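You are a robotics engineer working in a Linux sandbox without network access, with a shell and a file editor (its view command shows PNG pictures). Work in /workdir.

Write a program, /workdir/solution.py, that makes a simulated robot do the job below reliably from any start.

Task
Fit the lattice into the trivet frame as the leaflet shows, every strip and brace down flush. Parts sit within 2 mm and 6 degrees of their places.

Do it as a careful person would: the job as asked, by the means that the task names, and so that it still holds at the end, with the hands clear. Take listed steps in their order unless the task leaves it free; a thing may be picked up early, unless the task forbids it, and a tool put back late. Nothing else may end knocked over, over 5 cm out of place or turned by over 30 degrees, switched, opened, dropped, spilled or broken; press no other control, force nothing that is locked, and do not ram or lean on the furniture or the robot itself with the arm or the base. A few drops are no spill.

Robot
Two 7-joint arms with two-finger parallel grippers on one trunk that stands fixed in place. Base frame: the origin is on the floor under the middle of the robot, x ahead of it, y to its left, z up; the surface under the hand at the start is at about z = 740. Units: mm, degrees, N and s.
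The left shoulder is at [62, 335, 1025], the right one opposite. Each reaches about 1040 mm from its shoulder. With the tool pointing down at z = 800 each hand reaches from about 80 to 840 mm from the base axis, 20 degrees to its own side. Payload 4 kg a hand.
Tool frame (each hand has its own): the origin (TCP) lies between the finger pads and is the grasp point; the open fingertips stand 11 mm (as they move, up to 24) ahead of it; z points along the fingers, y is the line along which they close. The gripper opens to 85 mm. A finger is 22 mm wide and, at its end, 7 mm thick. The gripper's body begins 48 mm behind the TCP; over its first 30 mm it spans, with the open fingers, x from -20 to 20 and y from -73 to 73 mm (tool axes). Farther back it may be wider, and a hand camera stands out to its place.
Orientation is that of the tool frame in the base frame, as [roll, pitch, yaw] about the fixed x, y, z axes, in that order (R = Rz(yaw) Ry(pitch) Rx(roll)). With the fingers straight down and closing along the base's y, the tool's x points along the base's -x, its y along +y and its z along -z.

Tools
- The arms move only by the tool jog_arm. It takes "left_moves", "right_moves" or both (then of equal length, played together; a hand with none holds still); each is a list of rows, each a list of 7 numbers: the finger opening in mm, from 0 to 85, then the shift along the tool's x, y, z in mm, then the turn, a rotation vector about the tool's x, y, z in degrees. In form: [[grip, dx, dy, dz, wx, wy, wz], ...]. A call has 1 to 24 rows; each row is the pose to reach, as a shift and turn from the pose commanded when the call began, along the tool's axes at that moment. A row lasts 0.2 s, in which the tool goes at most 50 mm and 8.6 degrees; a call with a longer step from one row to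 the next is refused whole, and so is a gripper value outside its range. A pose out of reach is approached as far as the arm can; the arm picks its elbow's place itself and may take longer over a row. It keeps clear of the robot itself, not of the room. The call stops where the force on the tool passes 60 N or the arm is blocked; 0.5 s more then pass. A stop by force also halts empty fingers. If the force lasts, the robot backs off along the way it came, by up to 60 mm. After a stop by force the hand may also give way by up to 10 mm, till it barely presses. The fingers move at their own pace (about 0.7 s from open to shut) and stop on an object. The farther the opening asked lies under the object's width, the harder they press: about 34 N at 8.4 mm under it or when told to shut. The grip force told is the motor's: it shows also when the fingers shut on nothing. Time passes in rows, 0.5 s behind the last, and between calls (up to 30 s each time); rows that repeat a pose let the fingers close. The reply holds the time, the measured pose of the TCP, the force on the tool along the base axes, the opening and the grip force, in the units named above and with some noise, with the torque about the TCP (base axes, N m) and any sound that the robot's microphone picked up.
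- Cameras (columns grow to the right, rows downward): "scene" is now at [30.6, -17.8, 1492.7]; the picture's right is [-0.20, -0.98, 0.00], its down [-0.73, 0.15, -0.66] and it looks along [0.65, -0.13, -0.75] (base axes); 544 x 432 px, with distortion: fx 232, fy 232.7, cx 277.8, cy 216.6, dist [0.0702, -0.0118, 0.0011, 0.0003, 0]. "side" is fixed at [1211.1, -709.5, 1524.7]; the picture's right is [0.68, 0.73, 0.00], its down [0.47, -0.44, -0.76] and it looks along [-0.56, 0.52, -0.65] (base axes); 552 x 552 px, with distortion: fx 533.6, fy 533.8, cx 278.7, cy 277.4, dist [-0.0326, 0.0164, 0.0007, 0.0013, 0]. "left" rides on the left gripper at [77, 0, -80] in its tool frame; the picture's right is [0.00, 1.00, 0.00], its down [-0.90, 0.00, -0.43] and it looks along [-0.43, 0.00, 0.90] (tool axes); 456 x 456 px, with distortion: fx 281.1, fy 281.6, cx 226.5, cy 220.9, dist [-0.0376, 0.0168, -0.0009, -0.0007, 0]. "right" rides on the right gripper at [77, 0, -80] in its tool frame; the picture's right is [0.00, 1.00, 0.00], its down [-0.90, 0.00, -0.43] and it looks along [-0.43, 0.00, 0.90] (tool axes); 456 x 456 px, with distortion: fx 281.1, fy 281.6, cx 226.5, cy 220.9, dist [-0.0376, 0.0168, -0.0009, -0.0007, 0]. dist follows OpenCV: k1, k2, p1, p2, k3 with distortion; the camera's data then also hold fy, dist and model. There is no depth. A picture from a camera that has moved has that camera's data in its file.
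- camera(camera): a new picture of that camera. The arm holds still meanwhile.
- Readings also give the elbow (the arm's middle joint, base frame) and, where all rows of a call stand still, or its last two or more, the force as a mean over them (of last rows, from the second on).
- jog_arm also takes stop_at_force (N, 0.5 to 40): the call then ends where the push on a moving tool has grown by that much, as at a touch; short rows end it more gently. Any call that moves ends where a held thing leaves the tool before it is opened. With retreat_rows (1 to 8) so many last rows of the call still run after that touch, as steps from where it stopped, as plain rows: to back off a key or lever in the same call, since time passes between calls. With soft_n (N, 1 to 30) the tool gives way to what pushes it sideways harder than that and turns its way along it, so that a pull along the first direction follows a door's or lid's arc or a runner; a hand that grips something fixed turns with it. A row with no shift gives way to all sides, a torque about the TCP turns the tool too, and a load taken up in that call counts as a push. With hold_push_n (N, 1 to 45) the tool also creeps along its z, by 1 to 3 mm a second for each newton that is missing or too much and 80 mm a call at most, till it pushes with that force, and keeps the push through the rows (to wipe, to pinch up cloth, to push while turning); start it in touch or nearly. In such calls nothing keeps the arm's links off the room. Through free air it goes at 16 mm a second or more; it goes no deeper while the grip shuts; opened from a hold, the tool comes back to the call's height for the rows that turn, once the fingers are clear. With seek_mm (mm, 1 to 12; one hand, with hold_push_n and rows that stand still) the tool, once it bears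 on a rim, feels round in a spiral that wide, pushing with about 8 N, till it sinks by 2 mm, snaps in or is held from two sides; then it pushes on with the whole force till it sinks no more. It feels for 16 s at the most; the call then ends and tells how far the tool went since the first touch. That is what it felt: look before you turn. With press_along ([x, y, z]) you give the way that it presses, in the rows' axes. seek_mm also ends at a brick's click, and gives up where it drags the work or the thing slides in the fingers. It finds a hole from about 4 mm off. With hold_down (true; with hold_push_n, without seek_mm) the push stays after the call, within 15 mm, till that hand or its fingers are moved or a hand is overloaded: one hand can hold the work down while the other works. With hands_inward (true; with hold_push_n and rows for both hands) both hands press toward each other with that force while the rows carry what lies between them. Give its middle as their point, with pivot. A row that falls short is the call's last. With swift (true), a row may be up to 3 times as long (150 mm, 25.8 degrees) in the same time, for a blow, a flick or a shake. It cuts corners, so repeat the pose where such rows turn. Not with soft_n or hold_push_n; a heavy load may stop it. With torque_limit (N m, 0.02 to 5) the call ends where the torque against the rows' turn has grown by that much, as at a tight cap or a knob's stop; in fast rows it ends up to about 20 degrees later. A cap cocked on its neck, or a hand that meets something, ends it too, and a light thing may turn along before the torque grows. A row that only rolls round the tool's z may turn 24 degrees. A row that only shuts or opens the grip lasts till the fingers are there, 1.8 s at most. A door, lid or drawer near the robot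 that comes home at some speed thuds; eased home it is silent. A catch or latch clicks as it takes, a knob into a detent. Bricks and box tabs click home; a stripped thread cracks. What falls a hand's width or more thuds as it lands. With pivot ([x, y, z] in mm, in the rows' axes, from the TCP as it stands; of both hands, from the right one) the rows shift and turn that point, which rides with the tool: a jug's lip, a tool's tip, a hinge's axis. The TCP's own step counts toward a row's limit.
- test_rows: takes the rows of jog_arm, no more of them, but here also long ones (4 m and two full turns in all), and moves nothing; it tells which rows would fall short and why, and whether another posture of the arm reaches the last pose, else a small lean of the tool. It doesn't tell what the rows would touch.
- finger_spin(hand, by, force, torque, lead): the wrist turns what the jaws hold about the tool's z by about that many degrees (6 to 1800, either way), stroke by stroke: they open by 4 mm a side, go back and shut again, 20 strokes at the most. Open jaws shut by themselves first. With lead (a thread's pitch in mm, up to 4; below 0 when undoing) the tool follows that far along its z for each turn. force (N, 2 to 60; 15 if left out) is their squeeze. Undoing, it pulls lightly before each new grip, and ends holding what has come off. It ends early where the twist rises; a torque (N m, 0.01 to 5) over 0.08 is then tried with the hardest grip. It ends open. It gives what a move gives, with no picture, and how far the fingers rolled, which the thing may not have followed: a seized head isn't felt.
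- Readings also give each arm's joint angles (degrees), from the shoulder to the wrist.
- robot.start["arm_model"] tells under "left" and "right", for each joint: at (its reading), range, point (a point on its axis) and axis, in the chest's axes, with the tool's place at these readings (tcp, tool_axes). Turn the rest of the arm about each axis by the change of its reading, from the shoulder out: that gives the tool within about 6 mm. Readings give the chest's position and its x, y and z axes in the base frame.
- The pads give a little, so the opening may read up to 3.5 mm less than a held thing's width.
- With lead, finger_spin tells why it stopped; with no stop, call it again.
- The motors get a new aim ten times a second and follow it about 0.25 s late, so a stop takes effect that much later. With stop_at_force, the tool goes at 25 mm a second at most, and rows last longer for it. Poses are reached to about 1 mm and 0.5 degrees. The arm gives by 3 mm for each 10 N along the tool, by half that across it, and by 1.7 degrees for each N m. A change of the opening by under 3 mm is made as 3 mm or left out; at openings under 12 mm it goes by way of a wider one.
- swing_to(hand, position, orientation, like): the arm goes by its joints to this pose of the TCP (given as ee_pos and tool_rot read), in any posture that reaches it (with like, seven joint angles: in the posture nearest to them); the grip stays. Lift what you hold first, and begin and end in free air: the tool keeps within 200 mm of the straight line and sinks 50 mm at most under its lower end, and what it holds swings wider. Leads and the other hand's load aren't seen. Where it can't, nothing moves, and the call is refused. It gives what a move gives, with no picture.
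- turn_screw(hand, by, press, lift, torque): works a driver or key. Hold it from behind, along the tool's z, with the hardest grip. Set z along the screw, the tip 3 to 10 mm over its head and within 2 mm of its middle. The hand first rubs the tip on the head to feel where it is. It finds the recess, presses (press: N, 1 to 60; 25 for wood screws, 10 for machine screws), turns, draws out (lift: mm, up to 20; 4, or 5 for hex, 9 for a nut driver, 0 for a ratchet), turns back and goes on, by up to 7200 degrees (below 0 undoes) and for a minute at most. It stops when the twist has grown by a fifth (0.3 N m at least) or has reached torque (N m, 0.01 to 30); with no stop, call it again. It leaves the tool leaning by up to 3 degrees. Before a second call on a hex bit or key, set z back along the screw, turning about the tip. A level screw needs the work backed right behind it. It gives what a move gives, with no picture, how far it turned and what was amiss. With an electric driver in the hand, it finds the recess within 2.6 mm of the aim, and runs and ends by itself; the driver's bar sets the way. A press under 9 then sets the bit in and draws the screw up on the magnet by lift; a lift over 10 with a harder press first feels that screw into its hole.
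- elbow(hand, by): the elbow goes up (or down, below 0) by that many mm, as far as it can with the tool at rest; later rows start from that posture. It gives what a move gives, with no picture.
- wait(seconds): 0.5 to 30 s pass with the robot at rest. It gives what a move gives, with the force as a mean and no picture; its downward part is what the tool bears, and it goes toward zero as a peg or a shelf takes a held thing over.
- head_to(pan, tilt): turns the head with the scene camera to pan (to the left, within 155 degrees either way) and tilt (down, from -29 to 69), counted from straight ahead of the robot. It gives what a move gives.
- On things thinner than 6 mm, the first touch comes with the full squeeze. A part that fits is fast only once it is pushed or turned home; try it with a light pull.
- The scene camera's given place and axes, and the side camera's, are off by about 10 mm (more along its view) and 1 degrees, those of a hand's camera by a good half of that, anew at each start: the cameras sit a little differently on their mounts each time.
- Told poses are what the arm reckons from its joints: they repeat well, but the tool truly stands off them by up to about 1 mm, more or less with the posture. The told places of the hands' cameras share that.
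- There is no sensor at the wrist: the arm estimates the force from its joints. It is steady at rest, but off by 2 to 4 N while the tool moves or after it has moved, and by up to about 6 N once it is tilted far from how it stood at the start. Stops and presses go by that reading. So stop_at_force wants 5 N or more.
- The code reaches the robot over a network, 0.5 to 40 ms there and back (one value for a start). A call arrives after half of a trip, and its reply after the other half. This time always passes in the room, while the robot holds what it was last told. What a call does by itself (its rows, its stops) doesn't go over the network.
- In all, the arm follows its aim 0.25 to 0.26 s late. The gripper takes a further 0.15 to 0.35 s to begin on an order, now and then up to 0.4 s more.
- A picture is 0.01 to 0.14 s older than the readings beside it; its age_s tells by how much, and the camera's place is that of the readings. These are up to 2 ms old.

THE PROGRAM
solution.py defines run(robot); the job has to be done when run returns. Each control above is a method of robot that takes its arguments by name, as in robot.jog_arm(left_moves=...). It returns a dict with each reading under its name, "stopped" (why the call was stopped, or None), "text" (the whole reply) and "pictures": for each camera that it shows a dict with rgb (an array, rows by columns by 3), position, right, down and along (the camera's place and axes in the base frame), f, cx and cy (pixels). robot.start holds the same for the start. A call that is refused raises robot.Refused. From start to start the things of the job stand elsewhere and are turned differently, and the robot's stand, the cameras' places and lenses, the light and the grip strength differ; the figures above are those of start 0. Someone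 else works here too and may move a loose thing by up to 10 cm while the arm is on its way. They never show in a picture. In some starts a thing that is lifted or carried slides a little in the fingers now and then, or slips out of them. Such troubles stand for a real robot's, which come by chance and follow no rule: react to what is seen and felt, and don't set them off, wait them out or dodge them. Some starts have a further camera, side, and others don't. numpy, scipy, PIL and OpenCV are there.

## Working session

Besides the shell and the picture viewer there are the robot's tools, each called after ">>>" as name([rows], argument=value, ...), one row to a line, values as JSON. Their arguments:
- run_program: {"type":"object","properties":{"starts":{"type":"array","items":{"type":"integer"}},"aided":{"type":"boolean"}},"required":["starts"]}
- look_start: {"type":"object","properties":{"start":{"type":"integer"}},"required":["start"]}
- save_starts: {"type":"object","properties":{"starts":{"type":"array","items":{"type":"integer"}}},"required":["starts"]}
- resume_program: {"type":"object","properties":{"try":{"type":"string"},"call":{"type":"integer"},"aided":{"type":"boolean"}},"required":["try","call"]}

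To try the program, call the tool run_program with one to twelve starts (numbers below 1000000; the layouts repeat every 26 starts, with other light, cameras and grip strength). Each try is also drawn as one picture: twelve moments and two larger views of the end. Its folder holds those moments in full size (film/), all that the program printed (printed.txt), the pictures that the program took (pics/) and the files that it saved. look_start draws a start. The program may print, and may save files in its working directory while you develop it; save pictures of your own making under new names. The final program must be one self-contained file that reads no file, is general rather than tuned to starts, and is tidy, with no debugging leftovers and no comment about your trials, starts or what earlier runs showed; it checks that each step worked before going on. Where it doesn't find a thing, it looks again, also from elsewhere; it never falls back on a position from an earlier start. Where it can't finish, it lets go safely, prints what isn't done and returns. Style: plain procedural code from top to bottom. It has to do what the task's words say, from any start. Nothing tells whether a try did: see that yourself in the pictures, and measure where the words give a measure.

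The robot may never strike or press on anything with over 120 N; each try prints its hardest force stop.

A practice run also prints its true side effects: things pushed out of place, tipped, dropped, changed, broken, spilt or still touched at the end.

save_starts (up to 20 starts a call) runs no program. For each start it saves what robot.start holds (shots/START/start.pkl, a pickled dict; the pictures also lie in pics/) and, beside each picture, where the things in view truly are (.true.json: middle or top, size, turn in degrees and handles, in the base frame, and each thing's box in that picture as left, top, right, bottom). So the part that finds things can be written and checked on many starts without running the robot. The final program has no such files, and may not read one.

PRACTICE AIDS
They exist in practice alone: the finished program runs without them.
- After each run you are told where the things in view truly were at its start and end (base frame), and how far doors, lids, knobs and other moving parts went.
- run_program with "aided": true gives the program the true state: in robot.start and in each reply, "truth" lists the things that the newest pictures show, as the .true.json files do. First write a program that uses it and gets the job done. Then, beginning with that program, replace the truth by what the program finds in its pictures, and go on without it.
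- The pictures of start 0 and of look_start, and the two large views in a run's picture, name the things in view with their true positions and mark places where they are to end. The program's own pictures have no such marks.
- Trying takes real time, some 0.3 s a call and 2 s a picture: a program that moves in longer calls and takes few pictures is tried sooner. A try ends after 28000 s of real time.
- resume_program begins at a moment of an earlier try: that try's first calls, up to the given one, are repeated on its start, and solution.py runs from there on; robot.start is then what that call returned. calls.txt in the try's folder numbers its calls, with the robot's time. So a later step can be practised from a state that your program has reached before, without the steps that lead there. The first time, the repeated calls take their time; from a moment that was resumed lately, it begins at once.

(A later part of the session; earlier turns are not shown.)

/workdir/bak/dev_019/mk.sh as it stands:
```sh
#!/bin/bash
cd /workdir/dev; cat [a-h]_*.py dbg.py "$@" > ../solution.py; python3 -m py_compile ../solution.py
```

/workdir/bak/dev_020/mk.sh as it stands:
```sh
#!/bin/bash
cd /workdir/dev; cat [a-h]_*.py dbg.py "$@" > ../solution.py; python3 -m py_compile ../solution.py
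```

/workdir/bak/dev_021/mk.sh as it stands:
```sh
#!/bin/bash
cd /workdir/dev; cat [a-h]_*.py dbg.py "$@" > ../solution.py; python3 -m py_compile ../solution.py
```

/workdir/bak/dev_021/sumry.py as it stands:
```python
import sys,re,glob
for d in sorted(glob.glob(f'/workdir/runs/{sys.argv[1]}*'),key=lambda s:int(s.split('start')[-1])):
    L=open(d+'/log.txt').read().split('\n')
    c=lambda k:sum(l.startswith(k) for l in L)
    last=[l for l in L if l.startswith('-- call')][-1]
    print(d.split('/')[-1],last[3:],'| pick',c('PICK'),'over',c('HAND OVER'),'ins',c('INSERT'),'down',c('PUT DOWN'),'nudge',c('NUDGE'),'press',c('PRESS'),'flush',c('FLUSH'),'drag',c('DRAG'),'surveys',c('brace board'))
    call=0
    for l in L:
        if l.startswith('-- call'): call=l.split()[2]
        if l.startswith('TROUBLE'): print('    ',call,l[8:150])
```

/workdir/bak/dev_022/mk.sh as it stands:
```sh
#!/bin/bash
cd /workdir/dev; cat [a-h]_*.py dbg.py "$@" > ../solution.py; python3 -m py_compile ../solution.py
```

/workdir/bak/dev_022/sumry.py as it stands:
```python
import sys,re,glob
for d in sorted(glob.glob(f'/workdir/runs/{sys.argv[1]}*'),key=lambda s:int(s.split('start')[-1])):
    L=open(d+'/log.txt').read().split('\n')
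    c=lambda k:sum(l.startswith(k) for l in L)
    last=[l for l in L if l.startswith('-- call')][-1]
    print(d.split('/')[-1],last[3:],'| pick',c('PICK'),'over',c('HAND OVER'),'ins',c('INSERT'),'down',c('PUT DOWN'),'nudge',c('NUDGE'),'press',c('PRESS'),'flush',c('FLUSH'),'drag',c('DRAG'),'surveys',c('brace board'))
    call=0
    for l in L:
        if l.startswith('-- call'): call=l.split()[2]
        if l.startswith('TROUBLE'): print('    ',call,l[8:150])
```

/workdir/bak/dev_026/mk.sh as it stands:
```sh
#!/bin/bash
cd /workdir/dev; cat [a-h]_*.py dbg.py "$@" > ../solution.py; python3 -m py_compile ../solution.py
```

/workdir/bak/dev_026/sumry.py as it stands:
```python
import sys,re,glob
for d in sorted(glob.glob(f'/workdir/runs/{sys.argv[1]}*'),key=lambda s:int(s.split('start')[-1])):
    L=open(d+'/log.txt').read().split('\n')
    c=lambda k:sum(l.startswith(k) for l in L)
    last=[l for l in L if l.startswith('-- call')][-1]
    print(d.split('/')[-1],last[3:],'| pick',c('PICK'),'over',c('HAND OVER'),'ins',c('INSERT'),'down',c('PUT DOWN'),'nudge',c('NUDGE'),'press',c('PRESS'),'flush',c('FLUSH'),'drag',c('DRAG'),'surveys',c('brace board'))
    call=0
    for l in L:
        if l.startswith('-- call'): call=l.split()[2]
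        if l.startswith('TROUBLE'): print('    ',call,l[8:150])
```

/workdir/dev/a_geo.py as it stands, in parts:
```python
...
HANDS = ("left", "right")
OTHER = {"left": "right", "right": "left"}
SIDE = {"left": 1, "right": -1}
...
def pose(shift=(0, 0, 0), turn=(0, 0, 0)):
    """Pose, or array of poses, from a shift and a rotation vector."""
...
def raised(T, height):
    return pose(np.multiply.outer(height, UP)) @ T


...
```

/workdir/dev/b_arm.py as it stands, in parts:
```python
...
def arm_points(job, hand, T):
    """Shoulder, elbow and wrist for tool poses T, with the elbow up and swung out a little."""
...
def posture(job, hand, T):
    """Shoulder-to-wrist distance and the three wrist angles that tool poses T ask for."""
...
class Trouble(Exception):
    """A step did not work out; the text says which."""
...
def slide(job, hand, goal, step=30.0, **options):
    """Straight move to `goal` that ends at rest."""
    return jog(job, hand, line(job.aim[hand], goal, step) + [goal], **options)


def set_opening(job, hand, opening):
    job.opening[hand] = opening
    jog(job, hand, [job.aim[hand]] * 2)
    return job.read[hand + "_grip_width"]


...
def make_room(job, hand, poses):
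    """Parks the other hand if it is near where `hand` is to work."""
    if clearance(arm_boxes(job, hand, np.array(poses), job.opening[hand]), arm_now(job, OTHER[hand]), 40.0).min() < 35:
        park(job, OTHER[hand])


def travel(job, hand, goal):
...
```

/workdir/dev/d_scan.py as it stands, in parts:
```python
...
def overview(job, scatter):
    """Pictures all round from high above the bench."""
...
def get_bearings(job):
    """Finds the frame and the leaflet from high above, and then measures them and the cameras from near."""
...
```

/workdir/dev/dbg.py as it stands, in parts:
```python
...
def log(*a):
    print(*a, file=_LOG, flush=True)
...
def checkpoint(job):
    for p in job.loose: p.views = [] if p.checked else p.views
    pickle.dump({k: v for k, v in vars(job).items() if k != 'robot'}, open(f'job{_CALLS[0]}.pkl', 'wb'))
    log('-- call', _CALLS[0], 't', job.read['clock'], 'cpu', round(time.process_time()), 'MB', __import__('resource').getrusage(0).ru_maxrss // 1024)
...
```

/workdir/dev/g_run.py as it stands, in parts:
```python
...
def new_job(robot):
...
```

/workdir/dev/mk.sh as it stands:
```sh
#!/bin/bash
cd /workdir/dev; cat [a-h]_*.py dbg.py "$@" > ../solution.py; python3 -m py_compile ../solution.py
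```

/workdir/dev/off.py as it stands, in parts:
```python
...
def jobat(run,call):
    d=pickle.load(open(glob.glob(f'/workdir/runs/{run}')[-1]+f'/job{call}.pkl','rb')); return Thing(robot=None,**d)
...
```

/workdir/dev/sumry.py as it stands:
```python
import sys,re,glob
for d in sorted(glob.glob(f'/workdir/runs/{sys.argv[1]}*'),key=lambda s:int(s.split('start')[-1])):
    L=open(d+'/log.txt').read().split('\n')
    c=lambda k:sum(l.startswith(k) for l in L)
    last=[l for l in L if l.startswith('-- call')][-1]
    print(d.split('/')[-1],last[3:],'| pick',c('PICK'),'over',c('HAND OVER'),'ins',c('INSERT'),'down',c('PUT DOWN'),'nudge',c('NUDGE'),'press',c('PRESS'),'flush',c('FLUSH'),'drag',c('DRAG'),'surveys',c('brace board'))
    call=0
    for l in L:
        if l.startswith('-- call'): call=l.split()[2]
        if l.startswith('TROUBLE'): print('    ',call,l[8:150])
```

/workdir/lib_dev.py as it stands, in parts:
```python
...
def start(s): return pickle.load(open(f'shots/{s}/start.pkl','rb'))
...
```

```bash
cd /workdir && python3 dev/sumry.py 029 && grep -nE "mount|leaflet|UNWIND|DRAG|dragged|  frame|TROUBLE" runs/029_start45/log.txt | cut -c1-230; grep -h UNWIND runs/029_start{34,60}/log.txt; echo; grep -nE "DRAG|dragged" runs/02[1-6]*/log.txt | cut -c1-200; grep -n -B6 -A6 "no longer" runs/029_start45/log.txt | cut -c1-200;  grep -n "frame is no longer" runs/02[1-6]*/log.txt | cut -c1-200
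```

```text
029_start28 call 858 t 1170.5 cpu 97 MB 255 | pick 14 over 1 ins 14 down 0 nudge 0 press 0 flush 1 drag 2 surveys 1
029_start30 call 961 t 1312.9 cpu 111 MB 252 | pick 14 over 2 ins 14 down 0 nudge 1 press 0 flush 1 drag 2 surveys 1
029_start31 call 931 t 1281.2 cpu 110 MB 255 | pick 16 over 1 ins 14 down 0 nudge 1 press 0 flush 1 drag 2 surveys 1
     202 a part slipped out of the right hand 
     334 a part slipped out of the right hand 
029_start34 call 903 t 1208.7 cpu 97 MB 253 | pick 14 over 1 ins 14 down 0 nudge 0 press 1 flush 2 drag 2 surveys 1
029_start45 call 954 t 1382.2 cpu 105 MB 252 | pick 14 over 2 ins 14 down 0 nudge 0 press 0 flush 3 drag 3 surveys 1
     151 the frame is no longer where it was 
029_start60 call 913 t 1209.9 cpu 100 MB 252 | pick 16 over 2 ins 15 down 0 nudge 0 press 0 flush 1 drag 2 surveys 1
     247 a part slipped out of the right hand 
     576 a part slipped out of the left hand 
6:mount ['r', 'r', 'r', 'r'] [1.  1.4 0.6 0.9] [0. 0. 0. 0. 0. 0.] [  2.65  -4.27 -14.62  -0.58   0.2    0.33] [ 760.2  -130.2   739.99] 15.595227279803758
7:leaflet 0.81 [ 493.63 -118.44] 0
10:mount ['r', 'r', 'r', 'r', 'l', 'l', 'l', 'l', 'r', 'r', 'r', 'r'] [1.1 1.3 0.6 0.9 2.3 1.5 1.4 1.8 1.4 1.9 1.2 0.9] [-2.48 -6.44 -3.39 -0.6   0.3   0.49] [  2.24  -4.67 -14.01  -0.58   0.25   0.33] [ 760.04 -130.19  739.32] 15
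11:leaflet 0.79 [ 493.31 -119.44] 0
53:  frame 54 1.0 [ 0.78 -0.18  0.13  0.   -0.04  0.04]
54:DRAG [ 760.83 -130.15  739.32] [ 650.04 -110.19  739.32] right 1.19020372524503 [-96.    23.    40.38]
55:TROUBLE the frame is no longer where it was 
57:  frame 56 1.0 [-80.21  42.58  -0.43   0.02  -0.06   0.24]
59:  frame 57 1.0 [ 0.43 -0.26  0.04  0.01 -0.04 -0.05]
60:DRAG [ 672.61 -110.87  739.32] [ 642.12 -110.74  739.32] right 0.6128223122294298 [-96.    23.    40.38]
62:  dragged F=[6.6, -1.0, 0.3] w=14.0 ff=33.3 [-1.99  3.91 -0.1  -0.6  -0.2   0.26]
63:  frame 59 1.0 [ 4.36 -1.75  0.01  0.01 -0.04 -0.26]
176:  frame 119 0.95 [ 0.89 -0.07 -0.23  0.03 -0.03  0.  ]
192:  frame 135 0.94 [ 0.62  0.19 -0.19  0.01 -0.05 -0.03]
262:  frame 172 0.94 [-0.    0.64 -0.    0.02 -0.07 -0.12]
265:  frame 181 0.94 [ 0.01  0.12 -0.32  0.02 -0.07  0.01]
266:DRAG [ 646.74 -110.92  739.32] [ 672.56 -110.59  739.32] right 2.4667353091817863 [-96.    69.    40.38]
268:  dragged F=[-9.2, -1.1, 2.0] w=14.0 ff=33.8 [ 1.01 -3.28 -0.4   0.4   0.    0.02]
269:  frame 183 0.94 [-2.27  0.48 -0.18 -0.   -0.07 -0.15]

runs/021_start11/log.txt:49:DRAG [792.84 -18.85 739.92] [652.86 -18.4  739.92] right 0.3162114849320343 [-96.     0.    40.38]
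runs/021_start11/log.txt:51:  dragged F=[4.0, -0.8, -1.4] w=14.0 ff=30.5 [-2.55  2.24  2.   -0.4  -0.1   0.53]
runs/021_start11/log.txt:270:DRAG [658.96 -25.46 739.92] [799.08 -25.93 739.92] right 2.093797899443521 [-96.    69.    40.38]
runs/021_start11/log.txt:272:  dragged F=[-11.6, -2.9, 2.2] w=14.0 ff=29.9 [ 2.81 -4.48 -0.    0.6   0.3  -0.15]
runs/021_start17/log.txt:45:DRAG [765.25 -78.26 740.12] [664.93 -58.5  740.12] right 0.22783535975701155 [ 0.   96.   40.38]
runs/021_start17/log.txt:47:  dragged F=[4.1, -3.0, 1.0] w=14.0 ff=26.7 [-1.46  4.7   1.01 -0.3   0.1   0.03]
runs/021_start17/log.txt:401:DRAG [669.49 -59.4  740.12] [769.73 -78.33 740.12] right 1.9240546200249895 [-69.    96.    40.38]
runs/021_start17/log.txt:403:  dragged F=[-7.1, -1.5, 1.1] w=14.0 ff=26.4 [ 0.87 -4.86 -0.19  0.6  -0.4  -0.51]
runs/021_start18/log.txt:45:DRAG [789.3    6.62 739.71] [619.88  26.4  739.71] left 0.44246277162231057 [ 0.   96.   40.38]
runs/021_start18/log.txt:47:  dragged F=[5.9, -1.1, 0.9] w=14.1 ff=20.8 [-1.58 -2.31  1.2   0.3  -0.   -0.34]
runs/021_start18/log.txt:313:DRAG [622.44  29.31 739.71] [791.57   9.79 739.71] left 2.0522977970091594 [69.   96.   40.38]
runs/021_start18/log.txt:315:  dragged F=[-9.8, 2.4, 3.7] w=14.1 ff=21.1 [ 1.51  4.36 -0.1  -0.6  -0.    0.83]
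runs/021_start25/log.txt:60:DRAG [709.87 -91.67 740.22] [679.81 -71.57 740.22] right 0.22330844616634996 [-96.     0.    40.38]
runs/021_start25/log.txt:62:  dragged F=[4.7, -3.6, -2.3] w=13.9 ff=42.8 [ 1.81  5.36  1.2  -0.4   0.19  1.44]
runs/021_start25/log.txt:399:DRAG [688.48 -75.98 740.22] [718.12 -96.33 740.22] right 1.9894273202021457 [-96.    69.    40.38]
runs/021_start25/log.txt:401:  dragged F=[-3.7, 6.6, -0.2] w=13.9 ff=42.5 [-3.12 -5.27  0.2   0.29 -0.5  -1.38]
runs/021_start6/log.txt:46:DRAG [730.63  37.47 739.9 ] [630.36  37.27 739.9 ] left 0.27277706869656676 [-96.     0.    40.38]
runs/021_start6/log.txt:48:  dragged F=[5.0, 0.4, 0.3] w=14.0 ff=29.3 [-1.41 -3.4   0.19  0.4   0.2  -0.13]
runs/021_start6/log.txt:426:DRAG [634.34  38.33 739.9 ] [733.92  38.6  739.9 ] left 2.1023079133671967 [-96.    69.    40.38]
runs/021_start6/log.txt:428:  dragged F=[-6.8, -0.4, 1.0] w=14.0 ff=30.2 [ 0.05  3.42 -0.21 -0.5  -0.2   0.64]
runs/021_start7/log.txt:45:DRAG [666.82  89.36 739.21] [626.94  49.28 739.21] left 0.26924607879711276 [-96.     0.    40.38]
runs/021_start7/log.txt:47:  dragged F=[3.3, 4.3, -2.6] w=14.0 ff=24.8 [-2.91 -2.3   1.59  0.1  -0.4  -1.01]
runs/021_start7/log.txt:288:DRAG [628.31  58.9  739.21] [668.26  99.27 739.21] left 2.007986610294172 [-69.   -96.    40.38]
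runs/021_start7/log.txt:290:  dragged F=[-3.5, -2.1, 0.2] w=14.0 ff=24.8 [ 3.55 -2.09 -0.31  0.3   0.4  -0.06]
runs/021_start9/log.txt:45:DRAG [702.58  64.75 739.53] [622.62  64.26 739.53] left 0.23916826119997825 [96.    0.   40.38]
runs/021_start9/log.txt:47:  dragged F=[2.8, 0.2, 1.2] w=16.3 ff=32.2 [ 3.33 -3.7   1.41  0.31  0.4  -1.49]
runs/021_start9/log.txt:51:DRAG [647.08  67.59 739.53] [627.22  47.6  739.53] left 0.25123853686983205 [96.    0.   40.38]
runs/021_start9/log.txt:53:  dragged F=[1.5, 4.3, 0.9] w=14.0 ff=32.3 [ 2.13 -4.19  0.81  0.3   0.1  -1.11]
runs/021_start9/log.txt:288:DRAG [634.36  51.73 739.53] [734.37  72.4  739.53] left 2.0831580222205575 [69.   96.   40.38]
runs/021_start9/log.txt:290:  dragged F=[-7.8, -0.5, 2.3] w=14.0 ff=32.9 [ 2.46  4.55  0.31 -0.5  -0.2   1.14]
runs/022_start10/log.txt:61:DRAG [682.22 -23.52 739.42] [622.46  17.27 739.42] right 1.3265585618598092 [-96.    23.    40.38]
runs/022_start10/log.txt:63:  dragged F=[2.2, -3.0, -0.3] w=14.0 ff=39.0 [-3.41  3.1   1.1  -0.3  -0.4   0.69]
runs/022_start10/log.txt:298:DRAG [623.69   9.57 739.42] [681.66 -23.95 739.42] left 1.9454107617308933 [-96.    69.    40.38]
runs/022_start10/log.txt:300:  dragged F=[-7.5, 3.6, 1.5] w=14.0 ff=40.4 [-2.9   2.3  -0.   -0.5  -0.2   0.35]
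runs/022_start12/log.txt:55:DRAG [690.66 -53.67 740.  ] [639.47 -53.67 740.  ] right 0.6628843549142018 [-96.   -23.    40.38]
runs/022_start12/log.txt:57:  dragged F=[5.2, -1.3, 1.1] w=14.1 ff=29.9 [-0.82  4.74 -0.52 -0.4  -0.    0.25]
runs/022_start12/log.txt:276:DRAG [644.9  -54.98 740.  ] [690.84 -53.84 740.  ] right 2.6057629235937134 [-96.   -69.    40.38]
runs/022_start12/log.txt:278:  dragged F=[-8.1, -1.1, 1.1] w=14.1 ff=29.6 [ 0.14 -4.17  0.08  0.5  -0.3  -0.58]
runs/022_start15/log.txt:53:DRAG [730.63  57.02 740.76] [630.45  56.99 740.76] left 0.6898596231097276 [-96.    23.    40.38]
runs/022_start15/log.txt:55:  dragged F=[6.3, 0.3, -0.1] w=13.9 ff=35.6 [-0.54 -4.44  0.14  0.5   0.2  -0.27]
runs/022_start15/log.txt:312:DRAG [634.73  57.93 740.76] [730.33  57.41 740.76] left 2.7007035702449653 [-96.    69.    40.38]
runs/022_start15/log.txt:314:  dragged F=[-7.8, -1.1, 3.9] w=13.9 ff=35.9 [ 0.66  4.52  0.34 -0.6  -0.31  0.96]
runs/022_start2/log.txt:53:DRAG [721.81 -91.41 740.42] [631.54 -71.68 740.42] right 0.9150010832876017 [23.   96.   40.38]
runs/022_start2/log.txt:55:  dragged F=[4.0, -2.0, 0.8] w=14.1 ff=44.8 [-2.64  3.84  0.3  -0.3  -0.1   0.44]
runs/022_start2/log.txt:299:DRAG [636.66 -76.31 740.42] [721.51 -90.62 740.42] right 2.320185585775292 [69.   96.   40.38]
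runs/022_start2/log.txt:301:  dragged F=[-7.1, -0.3, 2.2] w=14.1 ff=44.3 [ 2.55 -3.22  0.5   0.7  -0.2   0.3 ]
runs/022_start20/log.txt:53:DRAG [796.1  -33.65 740.42] [626.77 -13.65 740.42] right 0.8571575806488455 [23.   96.   40.38]
runs/022_start20/log.txt:55:  dragged F=[8.5, -3.5, 0.4] w=14.0 ff=25.8 [-3.36  3.8  -0.5  -0.6  -0.1   0.32]
runs/022_start20/log.txt:248:DRAG [632.58 -24.98 740.42] [796.29 -34.01 740.42] right 2.6245632845014786 [63.93 96.   39.85]
runs/022_start20/log.txt:250:  dragged F=[-8.5, -1.6, 3.7] w=14.0 ff=25.5 [ 2.99 -5.28  0.91  0.68  0.    0.11]
runs/022_start24/log.txt:61:DRAG [719.85 -19.53 739.57] [639.82   0.89 739.57] right 1.3469746335640091 [69.   96.   40.38]
runs/022_start24/log.txt:63:  dragged F=[4.8, -1.3, -0.3] w=14.0 ff=30.6 [-3.5   2.12  0.26 -0.1  -0.2   0.02]
runs/022_start24/log.txt:350:DRAG [644.19  -6.67 739.57] [720.23 -20.24 739.57] right 1.6333455795661964 [69.   96.   40.38]
runs/022_start24/log.txt:352:  dragged F=[-6.1, 1.1, 1.8] w=14.0 ff=30.6 [ 2.97 -3.56  0.56  0.5  -0.   -0.1 ]
runs/022_start25/log.txt:85:DRAG [709.49 -91.46 740.16] [679.68 -71.54 740.16] right 1.272240722253166 [69.   96.   40.38]
runs/022_start25/log.txt:87:  dragged F=[2.8, -2.3, -1.9] w=13.9 ff=42.7 [-4.45  2.6   1.04 -0.2  -0.3   0.24]
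runs/024_start24/log.txt:89:DRAG [643.98  -6.88 739.57] [719.89 -19.95 739.57] right 1.6692894337241424 [69.   96.   40.38]
runs/024_start24/log.txt:91:  dragged F=[-8.9, 0.9, 1.1] w=14.0 ff=30.9 [ 3.46 -4.95 -0.04  0.6   0.1   0.09]
runs/025_start25/log.txt:62:DRAG [681.76 -76.4  740.16] [708.46 -89.82 740.16] right 1.2111557095996501 [69.   96.   40.38]
runs/025_start25/log.txt:64:  dragged F=[-8.7, 3.6, 1.4] w=13.9 ff=42.8 [ 3.72 -3.89  0.04  0.4  -0.   -0.09]
runs/026_start13/log.txt:59:DRAG [688.65  33.51 740.11] [648.66  33.46 740.11] left 0.7961100733164458 [-96.   -23.    40.38]
runs/026_start13/log.txt:61:  dragged F=[4.0, -0.5, 0.0] w=14.1 ff=23.5 [-2.   -1.08  0.3   0.2  -0.   -0.31]
runs/026_start13/log.txt:250:DRAG [651.26  36.72 740.11] [688.5   33.58 740.11] left 2.436943785978826 [-96.   -69.    40.38]
runs/026_start13/log.txt:252:  dragged F=[-9.0, 0.7, 2.1] w=14.1 ff=24.2 [ 2.13  4.    0.1  -0.6  -0.1  -0.07]
runs/026_start16/log.txt:54:DRAG [761.61 -24.09 740.07] [651.49 -23.77 740.07] right 1.401167793327322 [69.   96.   40.38]
runs/026_start16/log.txt:56:  dragged F=[6.5, -0.7, 2.0] w=14.0 ff=28.5 [-2.43  2.99 -0.04 -0.5  -0.3   0.09]
runs/026_start16/log.txt:337:DRAG [658.81 -30.21 740.07] [761.78 -23.67 740.07] right 1.6335616588824575 [69.   96.   40.38]
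runs/026_start16/log.txt:339:  dragged F=[-10.7, -1.1, 2.5] w=14.0 ff=29.2 [ 2.96 -3.84 -0.14  0.7   0.1  -0.07]
runs/026_start19/log.txt:73:DRAG [ 758.73 -130.48  739.78] [ 648.88 -110.27  739.78] right 1.2091025074785584 [-96.    23.    40.38]
runs/026_start19/log.txt:75:  dragged F=[4.7, 0.5, 0.9] w=14.0 ff=20.7 [-2.8   1.86  0.46 -0.3  -0.2   0.16]
runs/026_start19/log.txt:279:DRAG [ 653.33 -119.89  739.78] [ 758.91 -130.44  739.78] right 2.0383735468035584 [-96.    69.    40.38]
runs/026_start19/log.txt:281:  dragged F=[-8.7, 1.6, 3.4] w=14.0 ff=20.7 [ 3.12 -3.94  0.16  0.8   0.3   0.07]
runs/026_start22/log.txt:48:DRAG [ 729.79 -111.05  739.51] [619.8  -90.66 739.51] right 0.6067967085079269 [23.   96.   40.38]
runs/026_start22/log.txt:50:  dragged F=[6.1, -0.6, 1.0] w=14.0 ff=27.0 [-1.47  3.4   0.99 -0.4  -0.2   0.36]
runs/026_start22/log.txt:312:DRAG [623.51 -95.26 739.51] [ 729.77 -110.78  739.51] right 2.651993823313193 [69.   96.   40.38]
runs/026_start22/log.txt:314:  dragged F=[-8.0, 1.3, 4.9] w=14.0 ff=27.0 [ 2.1  -5.77  0.49  0.7   0.    0.28]
runs/026_start23/log.txt:51:DRAG [763.95  38.72 740.16] [633.49  38.99 740.16] left 0.5228239090311038 [-96.   -23.    40.38]
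runs/026_start23/log.txt:53:  dragged F=[6.1, 0.2, 0.1] w=14.0 ff=37.1 [-2.22 -3.09  0.35  0.4  -0.   -0.27]
runs/026_start23/log.txt:261:DRAG [637.11  43.54 740.16] [763.74  38.75 740.16] left 2.6845933084940783 [-96.   -69.    40.38]
runs/026_start23/log.txt:263:  dragged F=[-8.3, 0.2, 3.1] w=14.0 ff=36.9 [ 2.21  5.66  0.35 -0.7   0.1  -0.08]
runs/026_start76/log.txt:57:DRAG [720.67 -18.33 740.55] [640.37   0.89 740.55] right 1.3612910994467144 [23.   96.   40.38]
runs/026_start76/log.txt:59:  dragged F=[5.5, -1.0, 0.3] w=13.9 ff=26.9 [-3.83  2.53  0.83 -0.3  -0.3   0.37]
runs/026_start76/log.txt:278:DRAG [645.61  -7.65 740.55] [720.96 -16.99 740.55] right 1.8696524114146165 [69.   96.   40.38]
runs/026_start76/log.txt:280:  dragged F=[-7.8, 2.4, 2.3] w=13.9 ff=26.5 [ 2.89 -4.22  0.23  0.8  -0.1   0.21]
runs/026_start77/log.txt:66:DRAG [709.64 -91.69 739.77] [679.65 -71.5  739.77] right 1.2945962853138695 [69.   96.   40.38]
runs/026_start77/log.txt:68:  dragged F=[5.8, -2.9, 1.4] w=13.9 ff=28.0 [-4.85  4.1   0.25 -0.3  -0.4   0.34]
runs/026_start77/log.txt:313:DRAG [684.38 -78.13 739.77] [709.06 -91.62 739.77] right 1.047399158597857 [69.   96.   40.38]
runs/026_start77/log.txt:315:  dragged F=[-6.5, 1.9, 1.9] w=13.9 ff=27.8 [ 3.9  -3.38  0.35  0.4  -0.1  -0.15]
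49-inspect brace [685.11  92.23 759.32] 89.9 [ 0.  0. -1.] 0.94 51
50-inspect brace [733.17 221.03 759.32] 163.7 [0. 0. 1.] 0.86 52
51-inspect brace [748.34 157.16 759.32] 26.2 [ 0. -0.  1.] 0.81 53
52--- call 151 t 242.5 cpu 50 MB 252
53-  frame 54 1.0 [ 0.78 -0.18  0.13  0.   -0.04  0.04]
54-DRAG [ 760.83 -130.15  739.32] [ 650.04 -110.19  739.32] right 1.19020372524503 [-96.    23.    40.38]
55:TROUBLE the frame is no longer where it was 
56--- call 158 t 255.8 cpu 51 MB 252
57-  frame 56 1.0 [-80.21  42.58  -0.43   0.02  -0.06   0.24]
58--- call 162 t 260.6 cpu 52 MB 252
59-  frame 57 1.0 [ 0.43 -0.26  0.04  0.01 -0.04 -0.05]
60-DRAG [ 672.61 -110.87  739.32] [ 642.12 -110.74  739.32] right 0.6128223122294298 [-96.    23.    40.38]
61-  closed 14.0 14 F=[-0.7, -1.1, 1.8] w=14.0 ff=33.7
```

```bash
cd /workdir && export OMP_NUM_THREADS=1 && python3 - <<'E'
exec(open('/workdir/dev/off.py').read())
for r in ('029_start34','029_start60','026_start8','029_start45','029_start28','029_start30','029_start31','026_start76','026_start77'):
    j=jobat(r,0); print(r,j.read['left_joint angles'],j.read['left_ee_pos'],j.read['right_joint angles'],j.read['right_ee_pos'])
E
grep -n -B4 -A8 PRESS runs/029_start34/log.txt | cut -c1-260; grep -n -B3 FLUSH runs/029_start45/log.txt | cut -c1-260
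cat > dev/x23.py <<'E'

def run(robot):
    job = new_job(robot)
    get_bearings(job)
    checkpoint(job)
    print(open('log.txt').read()[:1500])
E
bash dev/mk.sh x23.py
```

```text
029_start34 [-33.2, 37.3, -64.9, 85.6, 34.0, 78.7, 146.1] [518.5, 297.5, 995.8] [0.0, 33.5, -39.9, 74.4, 21.0, 79.3, 141.2] [526.0, -136.9, 1012.6]
029_start60 [-30.4, 19.8, -52.4, 83.2, 15.7, 84.5, 158.1] [463.5, 283.8, 1084.8] [0.9, 33.0, -39.4, 71.7, 20.3, 82.0, 141.7] [526.4, -134.4, 1029.4]
026_start8 [135.5, -41.4, 87.2, 91.1, 41.4, 90.9, 131.6] [468.9, 275.2, 1044.7] [0.6, 33.9, -39.6, 74.1, 21.1, 79.2, 140.8] [527.0, -133.0, 1010.9]
029_start45 [15.6, 21.7, -23.5, 75.8, 8.5, 84.2, 141.5] [450.3, 94.7, 1076.2] [-45.1, 30.5, -82.0, 84.2, 30.2, 90.9, 144.8] [453.2, -299.8, 1089.5]
029_start28 [-7.7, 18.3, -44.3, 85.1, 12.7, 81.7, 143.1] [430.3, 161.2, 1072.6] [-25.7, 31.2, -60.9, 87.5, 27.7, 77.5, 142.3] [489.0, -237.6, 1013.5]
029_start30 [-0.1, 30.1, -33.9, 77.6, 16.6, 77.2, 146.1] [519.3, 160.0, 1013.6] [-7.9, 18.2, -44.5, 84.8, 12.7, 82.2, 143.1] [430.1, -162.1, 1075.2]
029_start31 [6.8, 20.5, -30.3, 85.5, 10.5, 76.8, 142.2] [442.0, 126.5, 1039.7] [-38.3, 36.3, -80.8, 87.9, 35.8, 86.2, 137.0] [470.8, -271.4, 1041.3]
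026_start76 [-5.0, 31.5, -39.3, 82.9, 20.3, 72.7, 143.9] [514.9, 173.1, 985.3] [-14.1, 31.4, -51.8, 80.9, 24.6, 79.4, 142.0] [507.2, -194.6, 1022.0]
026_start77 [-29.3, 24.9, 13.7, 84.6, -6.0, 71.2, -136.2] [432.5, 622.7, 994.5] [-28.8, 33.0, -65.0, 89.8, 30.5, 76.8, 140.3] [485.0, -245.6, 1002.9]
243-  seated [139, 140] 0.0 0.2 0.96 [0.13 0.29]
244--- call 814 t 1049.0 cpu 87 MB 253
245-  frame 141 0.93 [ 0.26 -0.08  0.02 -0.02 -0.02 -0.04]
246-FLUSH 8 0.92[0.2 0.1] 0.92[0.1 0.3] 0.90[0.1 0. ] 0.84[ 0.1 -0.1] 0.84[ 0.2 -0. ] 0.88[0. 0.] 0.88[0.3 0.2] 0.88[0.1 0.6] 0.89[0.2 0.3] 0.90[-0.   0.5] 0.86[-0.  1.] 0.92[0.5 0.3] 0.88[-0.3  0.5] 0.88[0.2 0. ]
247:PRESS brace [ 69. -23.] left 9.698406126795309
248-  pressed -0.08653883486579161 F=[-5.8, -0.4, 9.3] w=0.0 ff=28.5
249-  frame 150 0.94 [-0.17 -0.02 -0.61 -0.01 -0.01 -0.03]
250-FLUSH 8 0.91[0.1 0.2] 0.93[0.1 0.3] 0.90[0.2 0.1] 0.85[ 0.1 -0.1] 0.83[0.2 0. ] 0.87[0.  0.1] 0.89[0.3 0.2] 0.82[0.2 0.4] 0.89[0.3 0.2] 0.90[0.1 0.5] 0.83[-0.   0.9] 0.91[0.5 0.2] 0.88[-0.3  0.5] 0.88[0.2 0. ]
251--- call 887 t 1179.5 cpu 97 MB 253
252-  frame 159 0.93 [ 0.19 -0.16 -0.17 -0.01 -0.02  0.05]
253-DRAG [643.28  51.62 740.16] [709.14  31.71 740.16] left 2.4493851508835203 [-96.    69.    40.38]
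254-  closed 14.1 14 F=[-2.4, -1.6, -0.5] w=14.1 ff=37.9
255-  dragged F=[-10.6, 1.6, 3.0] w=14.1 ff=37.1 [-0.85  3.53  0.05 -0.4  -0.4   0.33]
176-  frame 119 0.95 [ 0.89 -0.07 -0.23  0.03 -0.03  0.  ]
177-  elbow left 27
178-    rose 22 [ 0.35  0.25 -0.57  0.    0.   -0.  ] 1.3 None
179:FLUSH 8 0.82[0.2 0.2]
--
190-  trace 21:-0.5 20:-0.6 19:-0.8 18:-0.7 17:-0.3 16:-0.1 15:0.2 14:0.7 13:-0.5 11:-0.1 9:-0.4 7:-0.1 5:-0.3 3:-0.5 1:0.3 0:1.3 w1.3 -1:2.2 w2.1
191-  seated [133, 134] 0.0 1.1 1.0 [0.69 2.95]
192-  frame 135 0.94 [ 0.62  0.19 -0.19  0.01 -0.05 -0.03]
193:FLUSH 8 0.86[-0.1  0.5]
--
260-  seated [170, 171] 10.0 12.2 0.92 [0.06 0.07]
261--- call 917 t 1311.5 cpu 99 MB 252
262-  frame 172 0.94 [-0.    0.64 -0.    0.02 -0.07 -0.12]
263:FLUSH 8 0.93[ 0.  -0.1] 0.87[0.1 0.1] 0.88[-0.2  0.1] 0.85[-0.1  0. ] 0.80[-0.1 -0. ] 0.85[-0.   0.1] 0.86[0.2 0.2] 0.80[0.2 0.3] 0.81[0.1 0.2] 0.82[0.  0.4] 0.90[-0.3  0.5] 0.90[ 0.2 -0. ] 0.92[0.2 0.4] 0.91[0.4 0.1]
```

>>> run_program(starts=[8])

```text
start 8: the program ran to its end; ended at 83 s after 42 calls; force stops 0; side effects: none; picture: runs/030_start8/film.png
truly, at the start (base frame, mm): trivet frame middle [709.0, 32.0, 754.0], turned -2.0 degrees; bearer strip middle [755.0, -245.0, 760.0], turned 90.0 degrees; cross strip middle [623.0, -245.0, 760.0], turned 90.0 degrees; bearer strip middle [711.0, -245.0, 760.0], turned 90.0 degrees; cross strip middle [579.0, -245.0, 760.0], turned 90.0 degrees; bearer strip middle [667.0, -245.0, 760.0], turned 90.0 degrees; cross strip middle [535.0, -245.0, 760.0], turned 90.0 degrees; cherry brace middle [735.0, 242.0, 760.0], turned 90.0 degrees; cherry brace middle [622.0, 266.0, 760.0], turned -130.0 degrees; cherry brace middle [679.0, 405.0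, 742.0], turned 179.0 degrees; cherry brace middle [562.0, 195.0, 760.0], turned 18.0 degrees; cherry brace middle [717.0, 348.0, 760.0], turned -73.0 degrees; cherry brace middle [785.0, 342.0, 749.0], turned 67.0 degrees; cherry brace middle [606.0, 318.0, 760.0], turned -134.0 degrees; cherry brace middle [589.0, 382.0, 760.0], turned -100.0 degrees; trivet leaflet middle [397.0, 104.0, 873.0], turned 93.0 degrees
truly, at the end (base frame, mm): trivet frame middle [709.0, 32.0, 754.0], turned -2.0 degrees; bearer strip middle [755.0, -245.0, 760.0], turned 90.0 degrees; cross strip middle [623.0, -245.0, 760.0], turned 90.0 degrees; bearer strip middle [711.0, -245.0, 760.0], turned 90.0 degrees; cross strip middle [579.0, -245.0, 760.0], turned 90.0 degrees; bearer strip middle [667.0, -245.0, 760.0], turned 90.0 degrees; cross strip middle [535.0, -245.0, 760.0], turned 90.0 degrees; cherry brace middle [735.0, 242.0, 760.0], turned 90.0 degrees; cherry brace middle [622.0, 266.0, 760.0], turned -130.0 degrees; cherry brace middle [679.0, 405.0, 742.0], turned 179.0 degrees; cherry brace middle [562.0, 195.0, 760.0], turned 18.0 degrees; cherry brace middle [717.0, 348.0, 760.0], turned -73.0 degrees; cherry brace middle [785.0, 342.0, 749.0], turned 67.0 degrees; cherry brace middle [606.0, 318.0, 760.0], turned -134.0 degrees; cherry brace middle [589.0, 382.0, 760.0], turned -100.0 degrees; blue cloth middle [377.0, 458.0, 759.0], its own corners [[423.0, 411.0, 741.0], [466.0, 482.0, 759.0], [284.0, 501.0, 741.0], [287.0, 357.0, 741.0]], 27% lying open
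UNWIND left [135.6, -40.7, 86.5, 88.9, 40.7, 93.0, 132.4] [-13.7, 15.8, -10.0, 69.2, 2.9, 95.5, 143.0] [-0.14  0.01  0.2  -0.3  -0.    0.04] None
mount ['l', 'l', 'l', 'r', 'r', 'r'] [0.7 0.6 1.  1.1 0.8 1.3] [-2.84 -1.95  6.21  0.26  0.36 -0.38] [ 2.98 -3.28  2.52 -0.07 -0.91  0.58] [709.64  31.94 740.01] -2.3023672768330163
leaflet 0.77 [493.31 105.43] 3
mount ['l', 'l', 'l', 'r', 'r', 'r', 'l', 'l', 'l', 'l', 'r', 'r', 'r', 'r'] [1.8 0.8 1.1 1.9 1.1 1.2 0.8 1.1 0.7 0.5 0.8 0.8 0.6 1.2] [-2.22 -1.09  6.2   0.37  0.24 -0.36] [ 1.96 -3.37  2.79 -0.07 -0.77  0.59] [709.4   31.78 739.7 ] -2.330424947890253
leaflet 0.77 [492.86 105.65] 3
notches [(24, 0.111), (18, -0.015)]
-- call 42 t 83.2 cpu 20 MB 202
```

```bash
cd /workdir && export OMP_NUM_THREADS=1 && bash dev/mk.sh && python3 - <<'E'
import glob,collections
c=collections.Counter(); n=0
for d in glob.glob('runs/02[1269]_*'):
    L=[l for l in open(d+'/log.txt').read().split('\n') if not l.startswith(('-- call','  elbow','    rose','STOP'))]
    n+=1
    for i,l in enumerate(L):
        if 'slipped out' in l: c[L[i-1].split()[0]]+=1
print(n,c)
E
```

```text
30 Counter({'closed': 14, 'INSERT': 6, 'HAND': 4, 'TROUBLE': 1})
```

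>>> save_starts(starts=[1000,1001,1002,1003,1004,1005,1006,1007,1008,1009,1010,1011,1012,1013,1014,1015,1016,1017,1018,1019])

```text
shots/1000: start.pkl, pics/000_scene.true.json, pics/000_right.true.json, pics/000_left.true.json, pics/000_side.true.json
shots/1001: start.pkl, pics/000_scene.true.json, pics/000_right.true.json, pics/000_left.true.json, pics/000_side.true.json
shots/1002: start.pkl, pics/000_scene.true.json, pics/000_right.true.json, pics/000_left.true.json, pics/000_side.true.json
shots/1003: start.pkl, pics/000_scene.true.json, pics/000_right.true.json, pics/000_left.true.json, pics/000_side.true.json
shots/1004: start.pkl, pics/000_scene.true.json, pics/000_right.true.json, pics/000_left.true.json, pics/000_side.true.json
shots/1005: start.pkl, pics/000_scene.true.json, pics/000_right.true.json, pics/000_left.true.json, pics/000_side.true.json
shots/1006: start.pkl, pics/000_scene.true.json, pics/000_right.true.json, pics/000_left.true.json, pics/000_side.true.json
shots/1007: start.pkl, pics/000_scene.true.json, pics/000_right.true.json, pics/000_left.true.json, pics/000_side.true.json
shots/1008: start.pkl, pics/000_scene.true.json, pics/000_right.true.json, pics/000_left.true.json, pics/000_side.true.json
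shots/1009: start.pkl, pics/000_scene.true.json, pics/000_right.true.json, pics/000_left.true.json, pics/000_side.true.json
shots/1010: start.pkl, pics/000_scene.true.json, pics/000_right.true.json, pics/000_left.true.json, pics/000_side.true.json
shots/1011: start.pkl, pics/000_scene.true.json, pics/000_right.true.json, pics/000_left.true.json, pics/000_side.true.json
shots/1012: start.pkl, pics/000_scene.true.json, pics/000_right.true.json, pics/000_left.true.json, pics/000_side.true.json
shots/1013: start.pkl, pics/000_scene.true.json, pics/000_right.true.json, pics/000_left.true.json, pics/000_side.true.json
shots/1014: start.pkl, pics/000_scene.true.json, pics/000_right.true.json, pics/000_left.true.json, pics/000_side.true.json
shots/1015: start.pkl, pics/000_scene.true.json, pics/000_right.true.json, pics/000_left.true.json, pics/000_side.true.json
shots/1016: start.pkl, pics/000_scene.true.json, pics/000_right.true.json, pics/000_left.true.json, pics/000_side.true.json
shots/1017: start.pkl, pics/000_scene.true.json, pics/000_right.true.json, pics/000_left.true.json, pics/000_side.true.json
shots/1018: start.pkl, pics/000_scene.true.json, pics/000_right.true.json, pics/000_left.true.json, pics/000_side.true.json
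shots/1019: start.pkl, pics/000_scene.true.json, pics/000_right.true.json, pics/000_left.true.json, pics/000_side.true.json
```

>>> save_starts(starts=[1020,1021,1022,1023,1024,1025,1026,1027,1028,1029,1030,1031,1032,1033,1034,1035,1036,1037,1038,1039])

```text
shots/1020: start.pkl, pics/000_scene.true.json, pics/000_right.true.json, pics/000_left.true.json, pics/000_side.true.json
shots/1021: start.pkl, pics/000_scene.true.json, pics/000_right.true.json, pics/000_left.true.json, pics/000_side.true.json
shots/1022: start.pkl, pics/000_scene.true.json, pics/000_right.true.json, pics/000_left.true.json, pics/000_side.true.json
shots/1023: start.pkl, pics/000_scene.true.json, pics/000_right.true.json, pics/000_left.true.json, pics/000_side.true.json
shots/1024: start.pkl, pics/000_scene.true.json, pics/000_right.true.json, pics/000_left.true.json, pics/000_side.true.json
shots/1025: start.pkl, pics/000_scene.true.json, pics/000_right.true.json, pics/000_left.true.json, pics/000_side.true.json
shots/1026: start.pkl, pics/000_scene.true.json, pics/000_right.true.json, pics/000_left.true.json, pics/000_side.true.json
shots/1027: start.pkl, pics/000_scene.true.json, pics/000_right.true.json, pics/000_left.true.json, pics/000_side.true.json
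shots/1028: start.pkl, pics/000_scene.true.json, pics/000_right.true.json, pics/000_left.true.json, pics/000_side.true.json
shots/1029: start.pkl, pics/000_scene.true.json, pics/000_right.true.json, pics/000_left.true.json, pics/000_side.true.json
shots/1030: start.pkl, pics/000_scene.true.json, pics/000_right.true.json, pics/000_left.true.json, pics/000_side.true.json
shots/1031: start.pkl, pics/000_scene.true.json, pics/000_right.true.json, pics/000_left.true.json, pics/000_side.true.json
shots/1032: start.pkl, pics/000_scene.true.json, pics/000_right.true.json, pics/000_left.true.json, pics/000_side.true.json
shots/1033: start.pkl, pics/000_scene.true.json, pics/000_right.true.json, pics/000_left.true.json, pics/000_side.true.json
shots/1034: start.pkl, pics/000_scene.true.json, pics/000_right.true.json, pics/000_left.true.json, pics/000_side.true.json
shots/1035: start.pkl, pics/000_scene.true.json, pics/000_right.true.json, pics/000_left.true.json, pics/000_side.true.json
shots/1036: start.pkl, pics/000_scene.true.json, pics/000_right.true.json, pics/000_left.true.json, pics/000_side.true.json
shots/1037: start.pkl, pics/000_scene.true.json, pics/000_right.true.json, pics/000_left.true.json, pics/000_side.true.json
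shots/1038: start.pkl, pics/000_scene.true.json, pics/000_right.true.json, pics/000_left.true.json, pics/000_side.true.json
shots/1039: start.pkl, pics/000_scene.true.json, pics/000_right.true.json, pics/000_left.true.json, pics/000_side.true.json
```

```bash
cd /workdir && export OMP_NUM_THREADS=1 && cat > dev/t34.py <<'E'
exec(open('/workdir/dev/off.py').read())
def log(*a): pass
import builtins
odd=0
def jog(job,hand,poses,**o):
    poses=np.array(list(poses))
    tw=np.unwrap(np.r_[SIDE[hand]*job.read[hand+'_joint angles'][6],posture(job,hand,poses)[3]],period=360)[-1]
    T=poses[-1]; job.aim[hand]=T
    job.read[hand+'_ee_pos']=T[:3,3]; job.read[hand+'_tool_rot']=Rotation.from_matrix(T[:3,:3]).as_euler('xyz',degrees=True)
    job.read[hand+'_joint angles']=list(job.read[hand+'_joint angles'][:6])+[SIDE[hand]*tw]
    job.read[hand+'_elbow']=arm_points(job,hand,T)[1]
def look(job,hand): return None
P=[]
for s in list(range(26))+list(range(1000,1040)):
    st=lib_dev.start(s)
    job=new_job(Thing(start=st))
    J={h:np.array(st[h+'_joint angles']) for h in HANDS}
    P+= [np.r_[np.array(st[h+'_ee_pos'])*(1,SIDE[h],1),J[h]] for h in HANDS]
    flips=[h for h in HANDS if np.abs(J[h][0:5:2]).max()>100 or J[h][1]<8]
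    for h in flips: print(s,h,J[h],st[h+'_ee_pos'],st[OTHER[h]+'_ee_pos'])
    unwind=lambda job,hand: None
    try: overview(job,0)
    except Trouble as t: print(s,'TROUBLE',t)
print(np.min(P,0),np.max(P,0))
E
python3 dev/t34.py
```

```text
4 left [ -38.9    5.8    5.2   98.4   -0.5   75.8 -135.8] [313.7, 568.9, 1056.7] [434.9, -148.4, 1091.5]
8 left [135.5 -41.4  87.2  91.1  41.4  90.9 131.6] [468.9, 275.2, 1044.7] [527.0, -133.0, 1010.9]
17 left [ -26.1    5.5   15.6   97.4   -1.6   77.3 -137.9] [328.3, 553.2, 1064.4] [485.9, -243.1, 1013.3]
1039 left [ -25.6    5.2   14.4   95.8   -1.3   79.1 -139.8] [333.8, 546.4, 1074.9] [475.9, -262.4, 1022.9]
[ 313.7   78.5  982.8  -46.1  -41.4  -86.7   70.1  -36.9   70.4 -159.1] [ 546.7  670.4 1092.   135.5   43.5   87.2   98.4   41.4   93.1  161.7]
```

```bash
cd /workdir && cat > dev/x24.py <<'E'

_insert = insert
_DROPS = {}
def insert(job, hand, slot, seat):
    if not _DROPS:
        rng = np.random.default_rng(int(job.frame[0, 3] * 100))
        _DROPS.update(rng=rng, todo={int(rng.integers(3)), 3 + int(rng.integers(3)), *(6 + rng.choice(8, 3, replace=False)).tolist()})
    count = sum(s.filled for s in job.slots)
    if count not in _DROPS['todo']:
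        return _insert(job, hand, slot, seat)
    _DROPS['todo'].discard(count)
    part, rng = job.held[hand], _DROPS['rng']
    part.pose = part.pose @ inv(seat) @ slot.pose
    down = job.frame @ slot.pose @ inv(part.pose)
    make_room(job, hand, [raised(down, 50), down])
    travel(job, hand, raised(down, 50))
    off = rng.normal(0, rng.choice((3, 20)), 2)
    goal = raised(pose(np.r_[off, 0]) @ down, 50)
    slide(job, hand, goal)
    log("TESTDROP", part.kind, count, off)
    job.held[hand], job.last_seen = None, job.aim[hand][:3, 3]
    set_opening(job, hand, 14.0)
    raise Trouble("test drop")
E
bash dev/mk.sh x24.py
```

```text
(no output)
```

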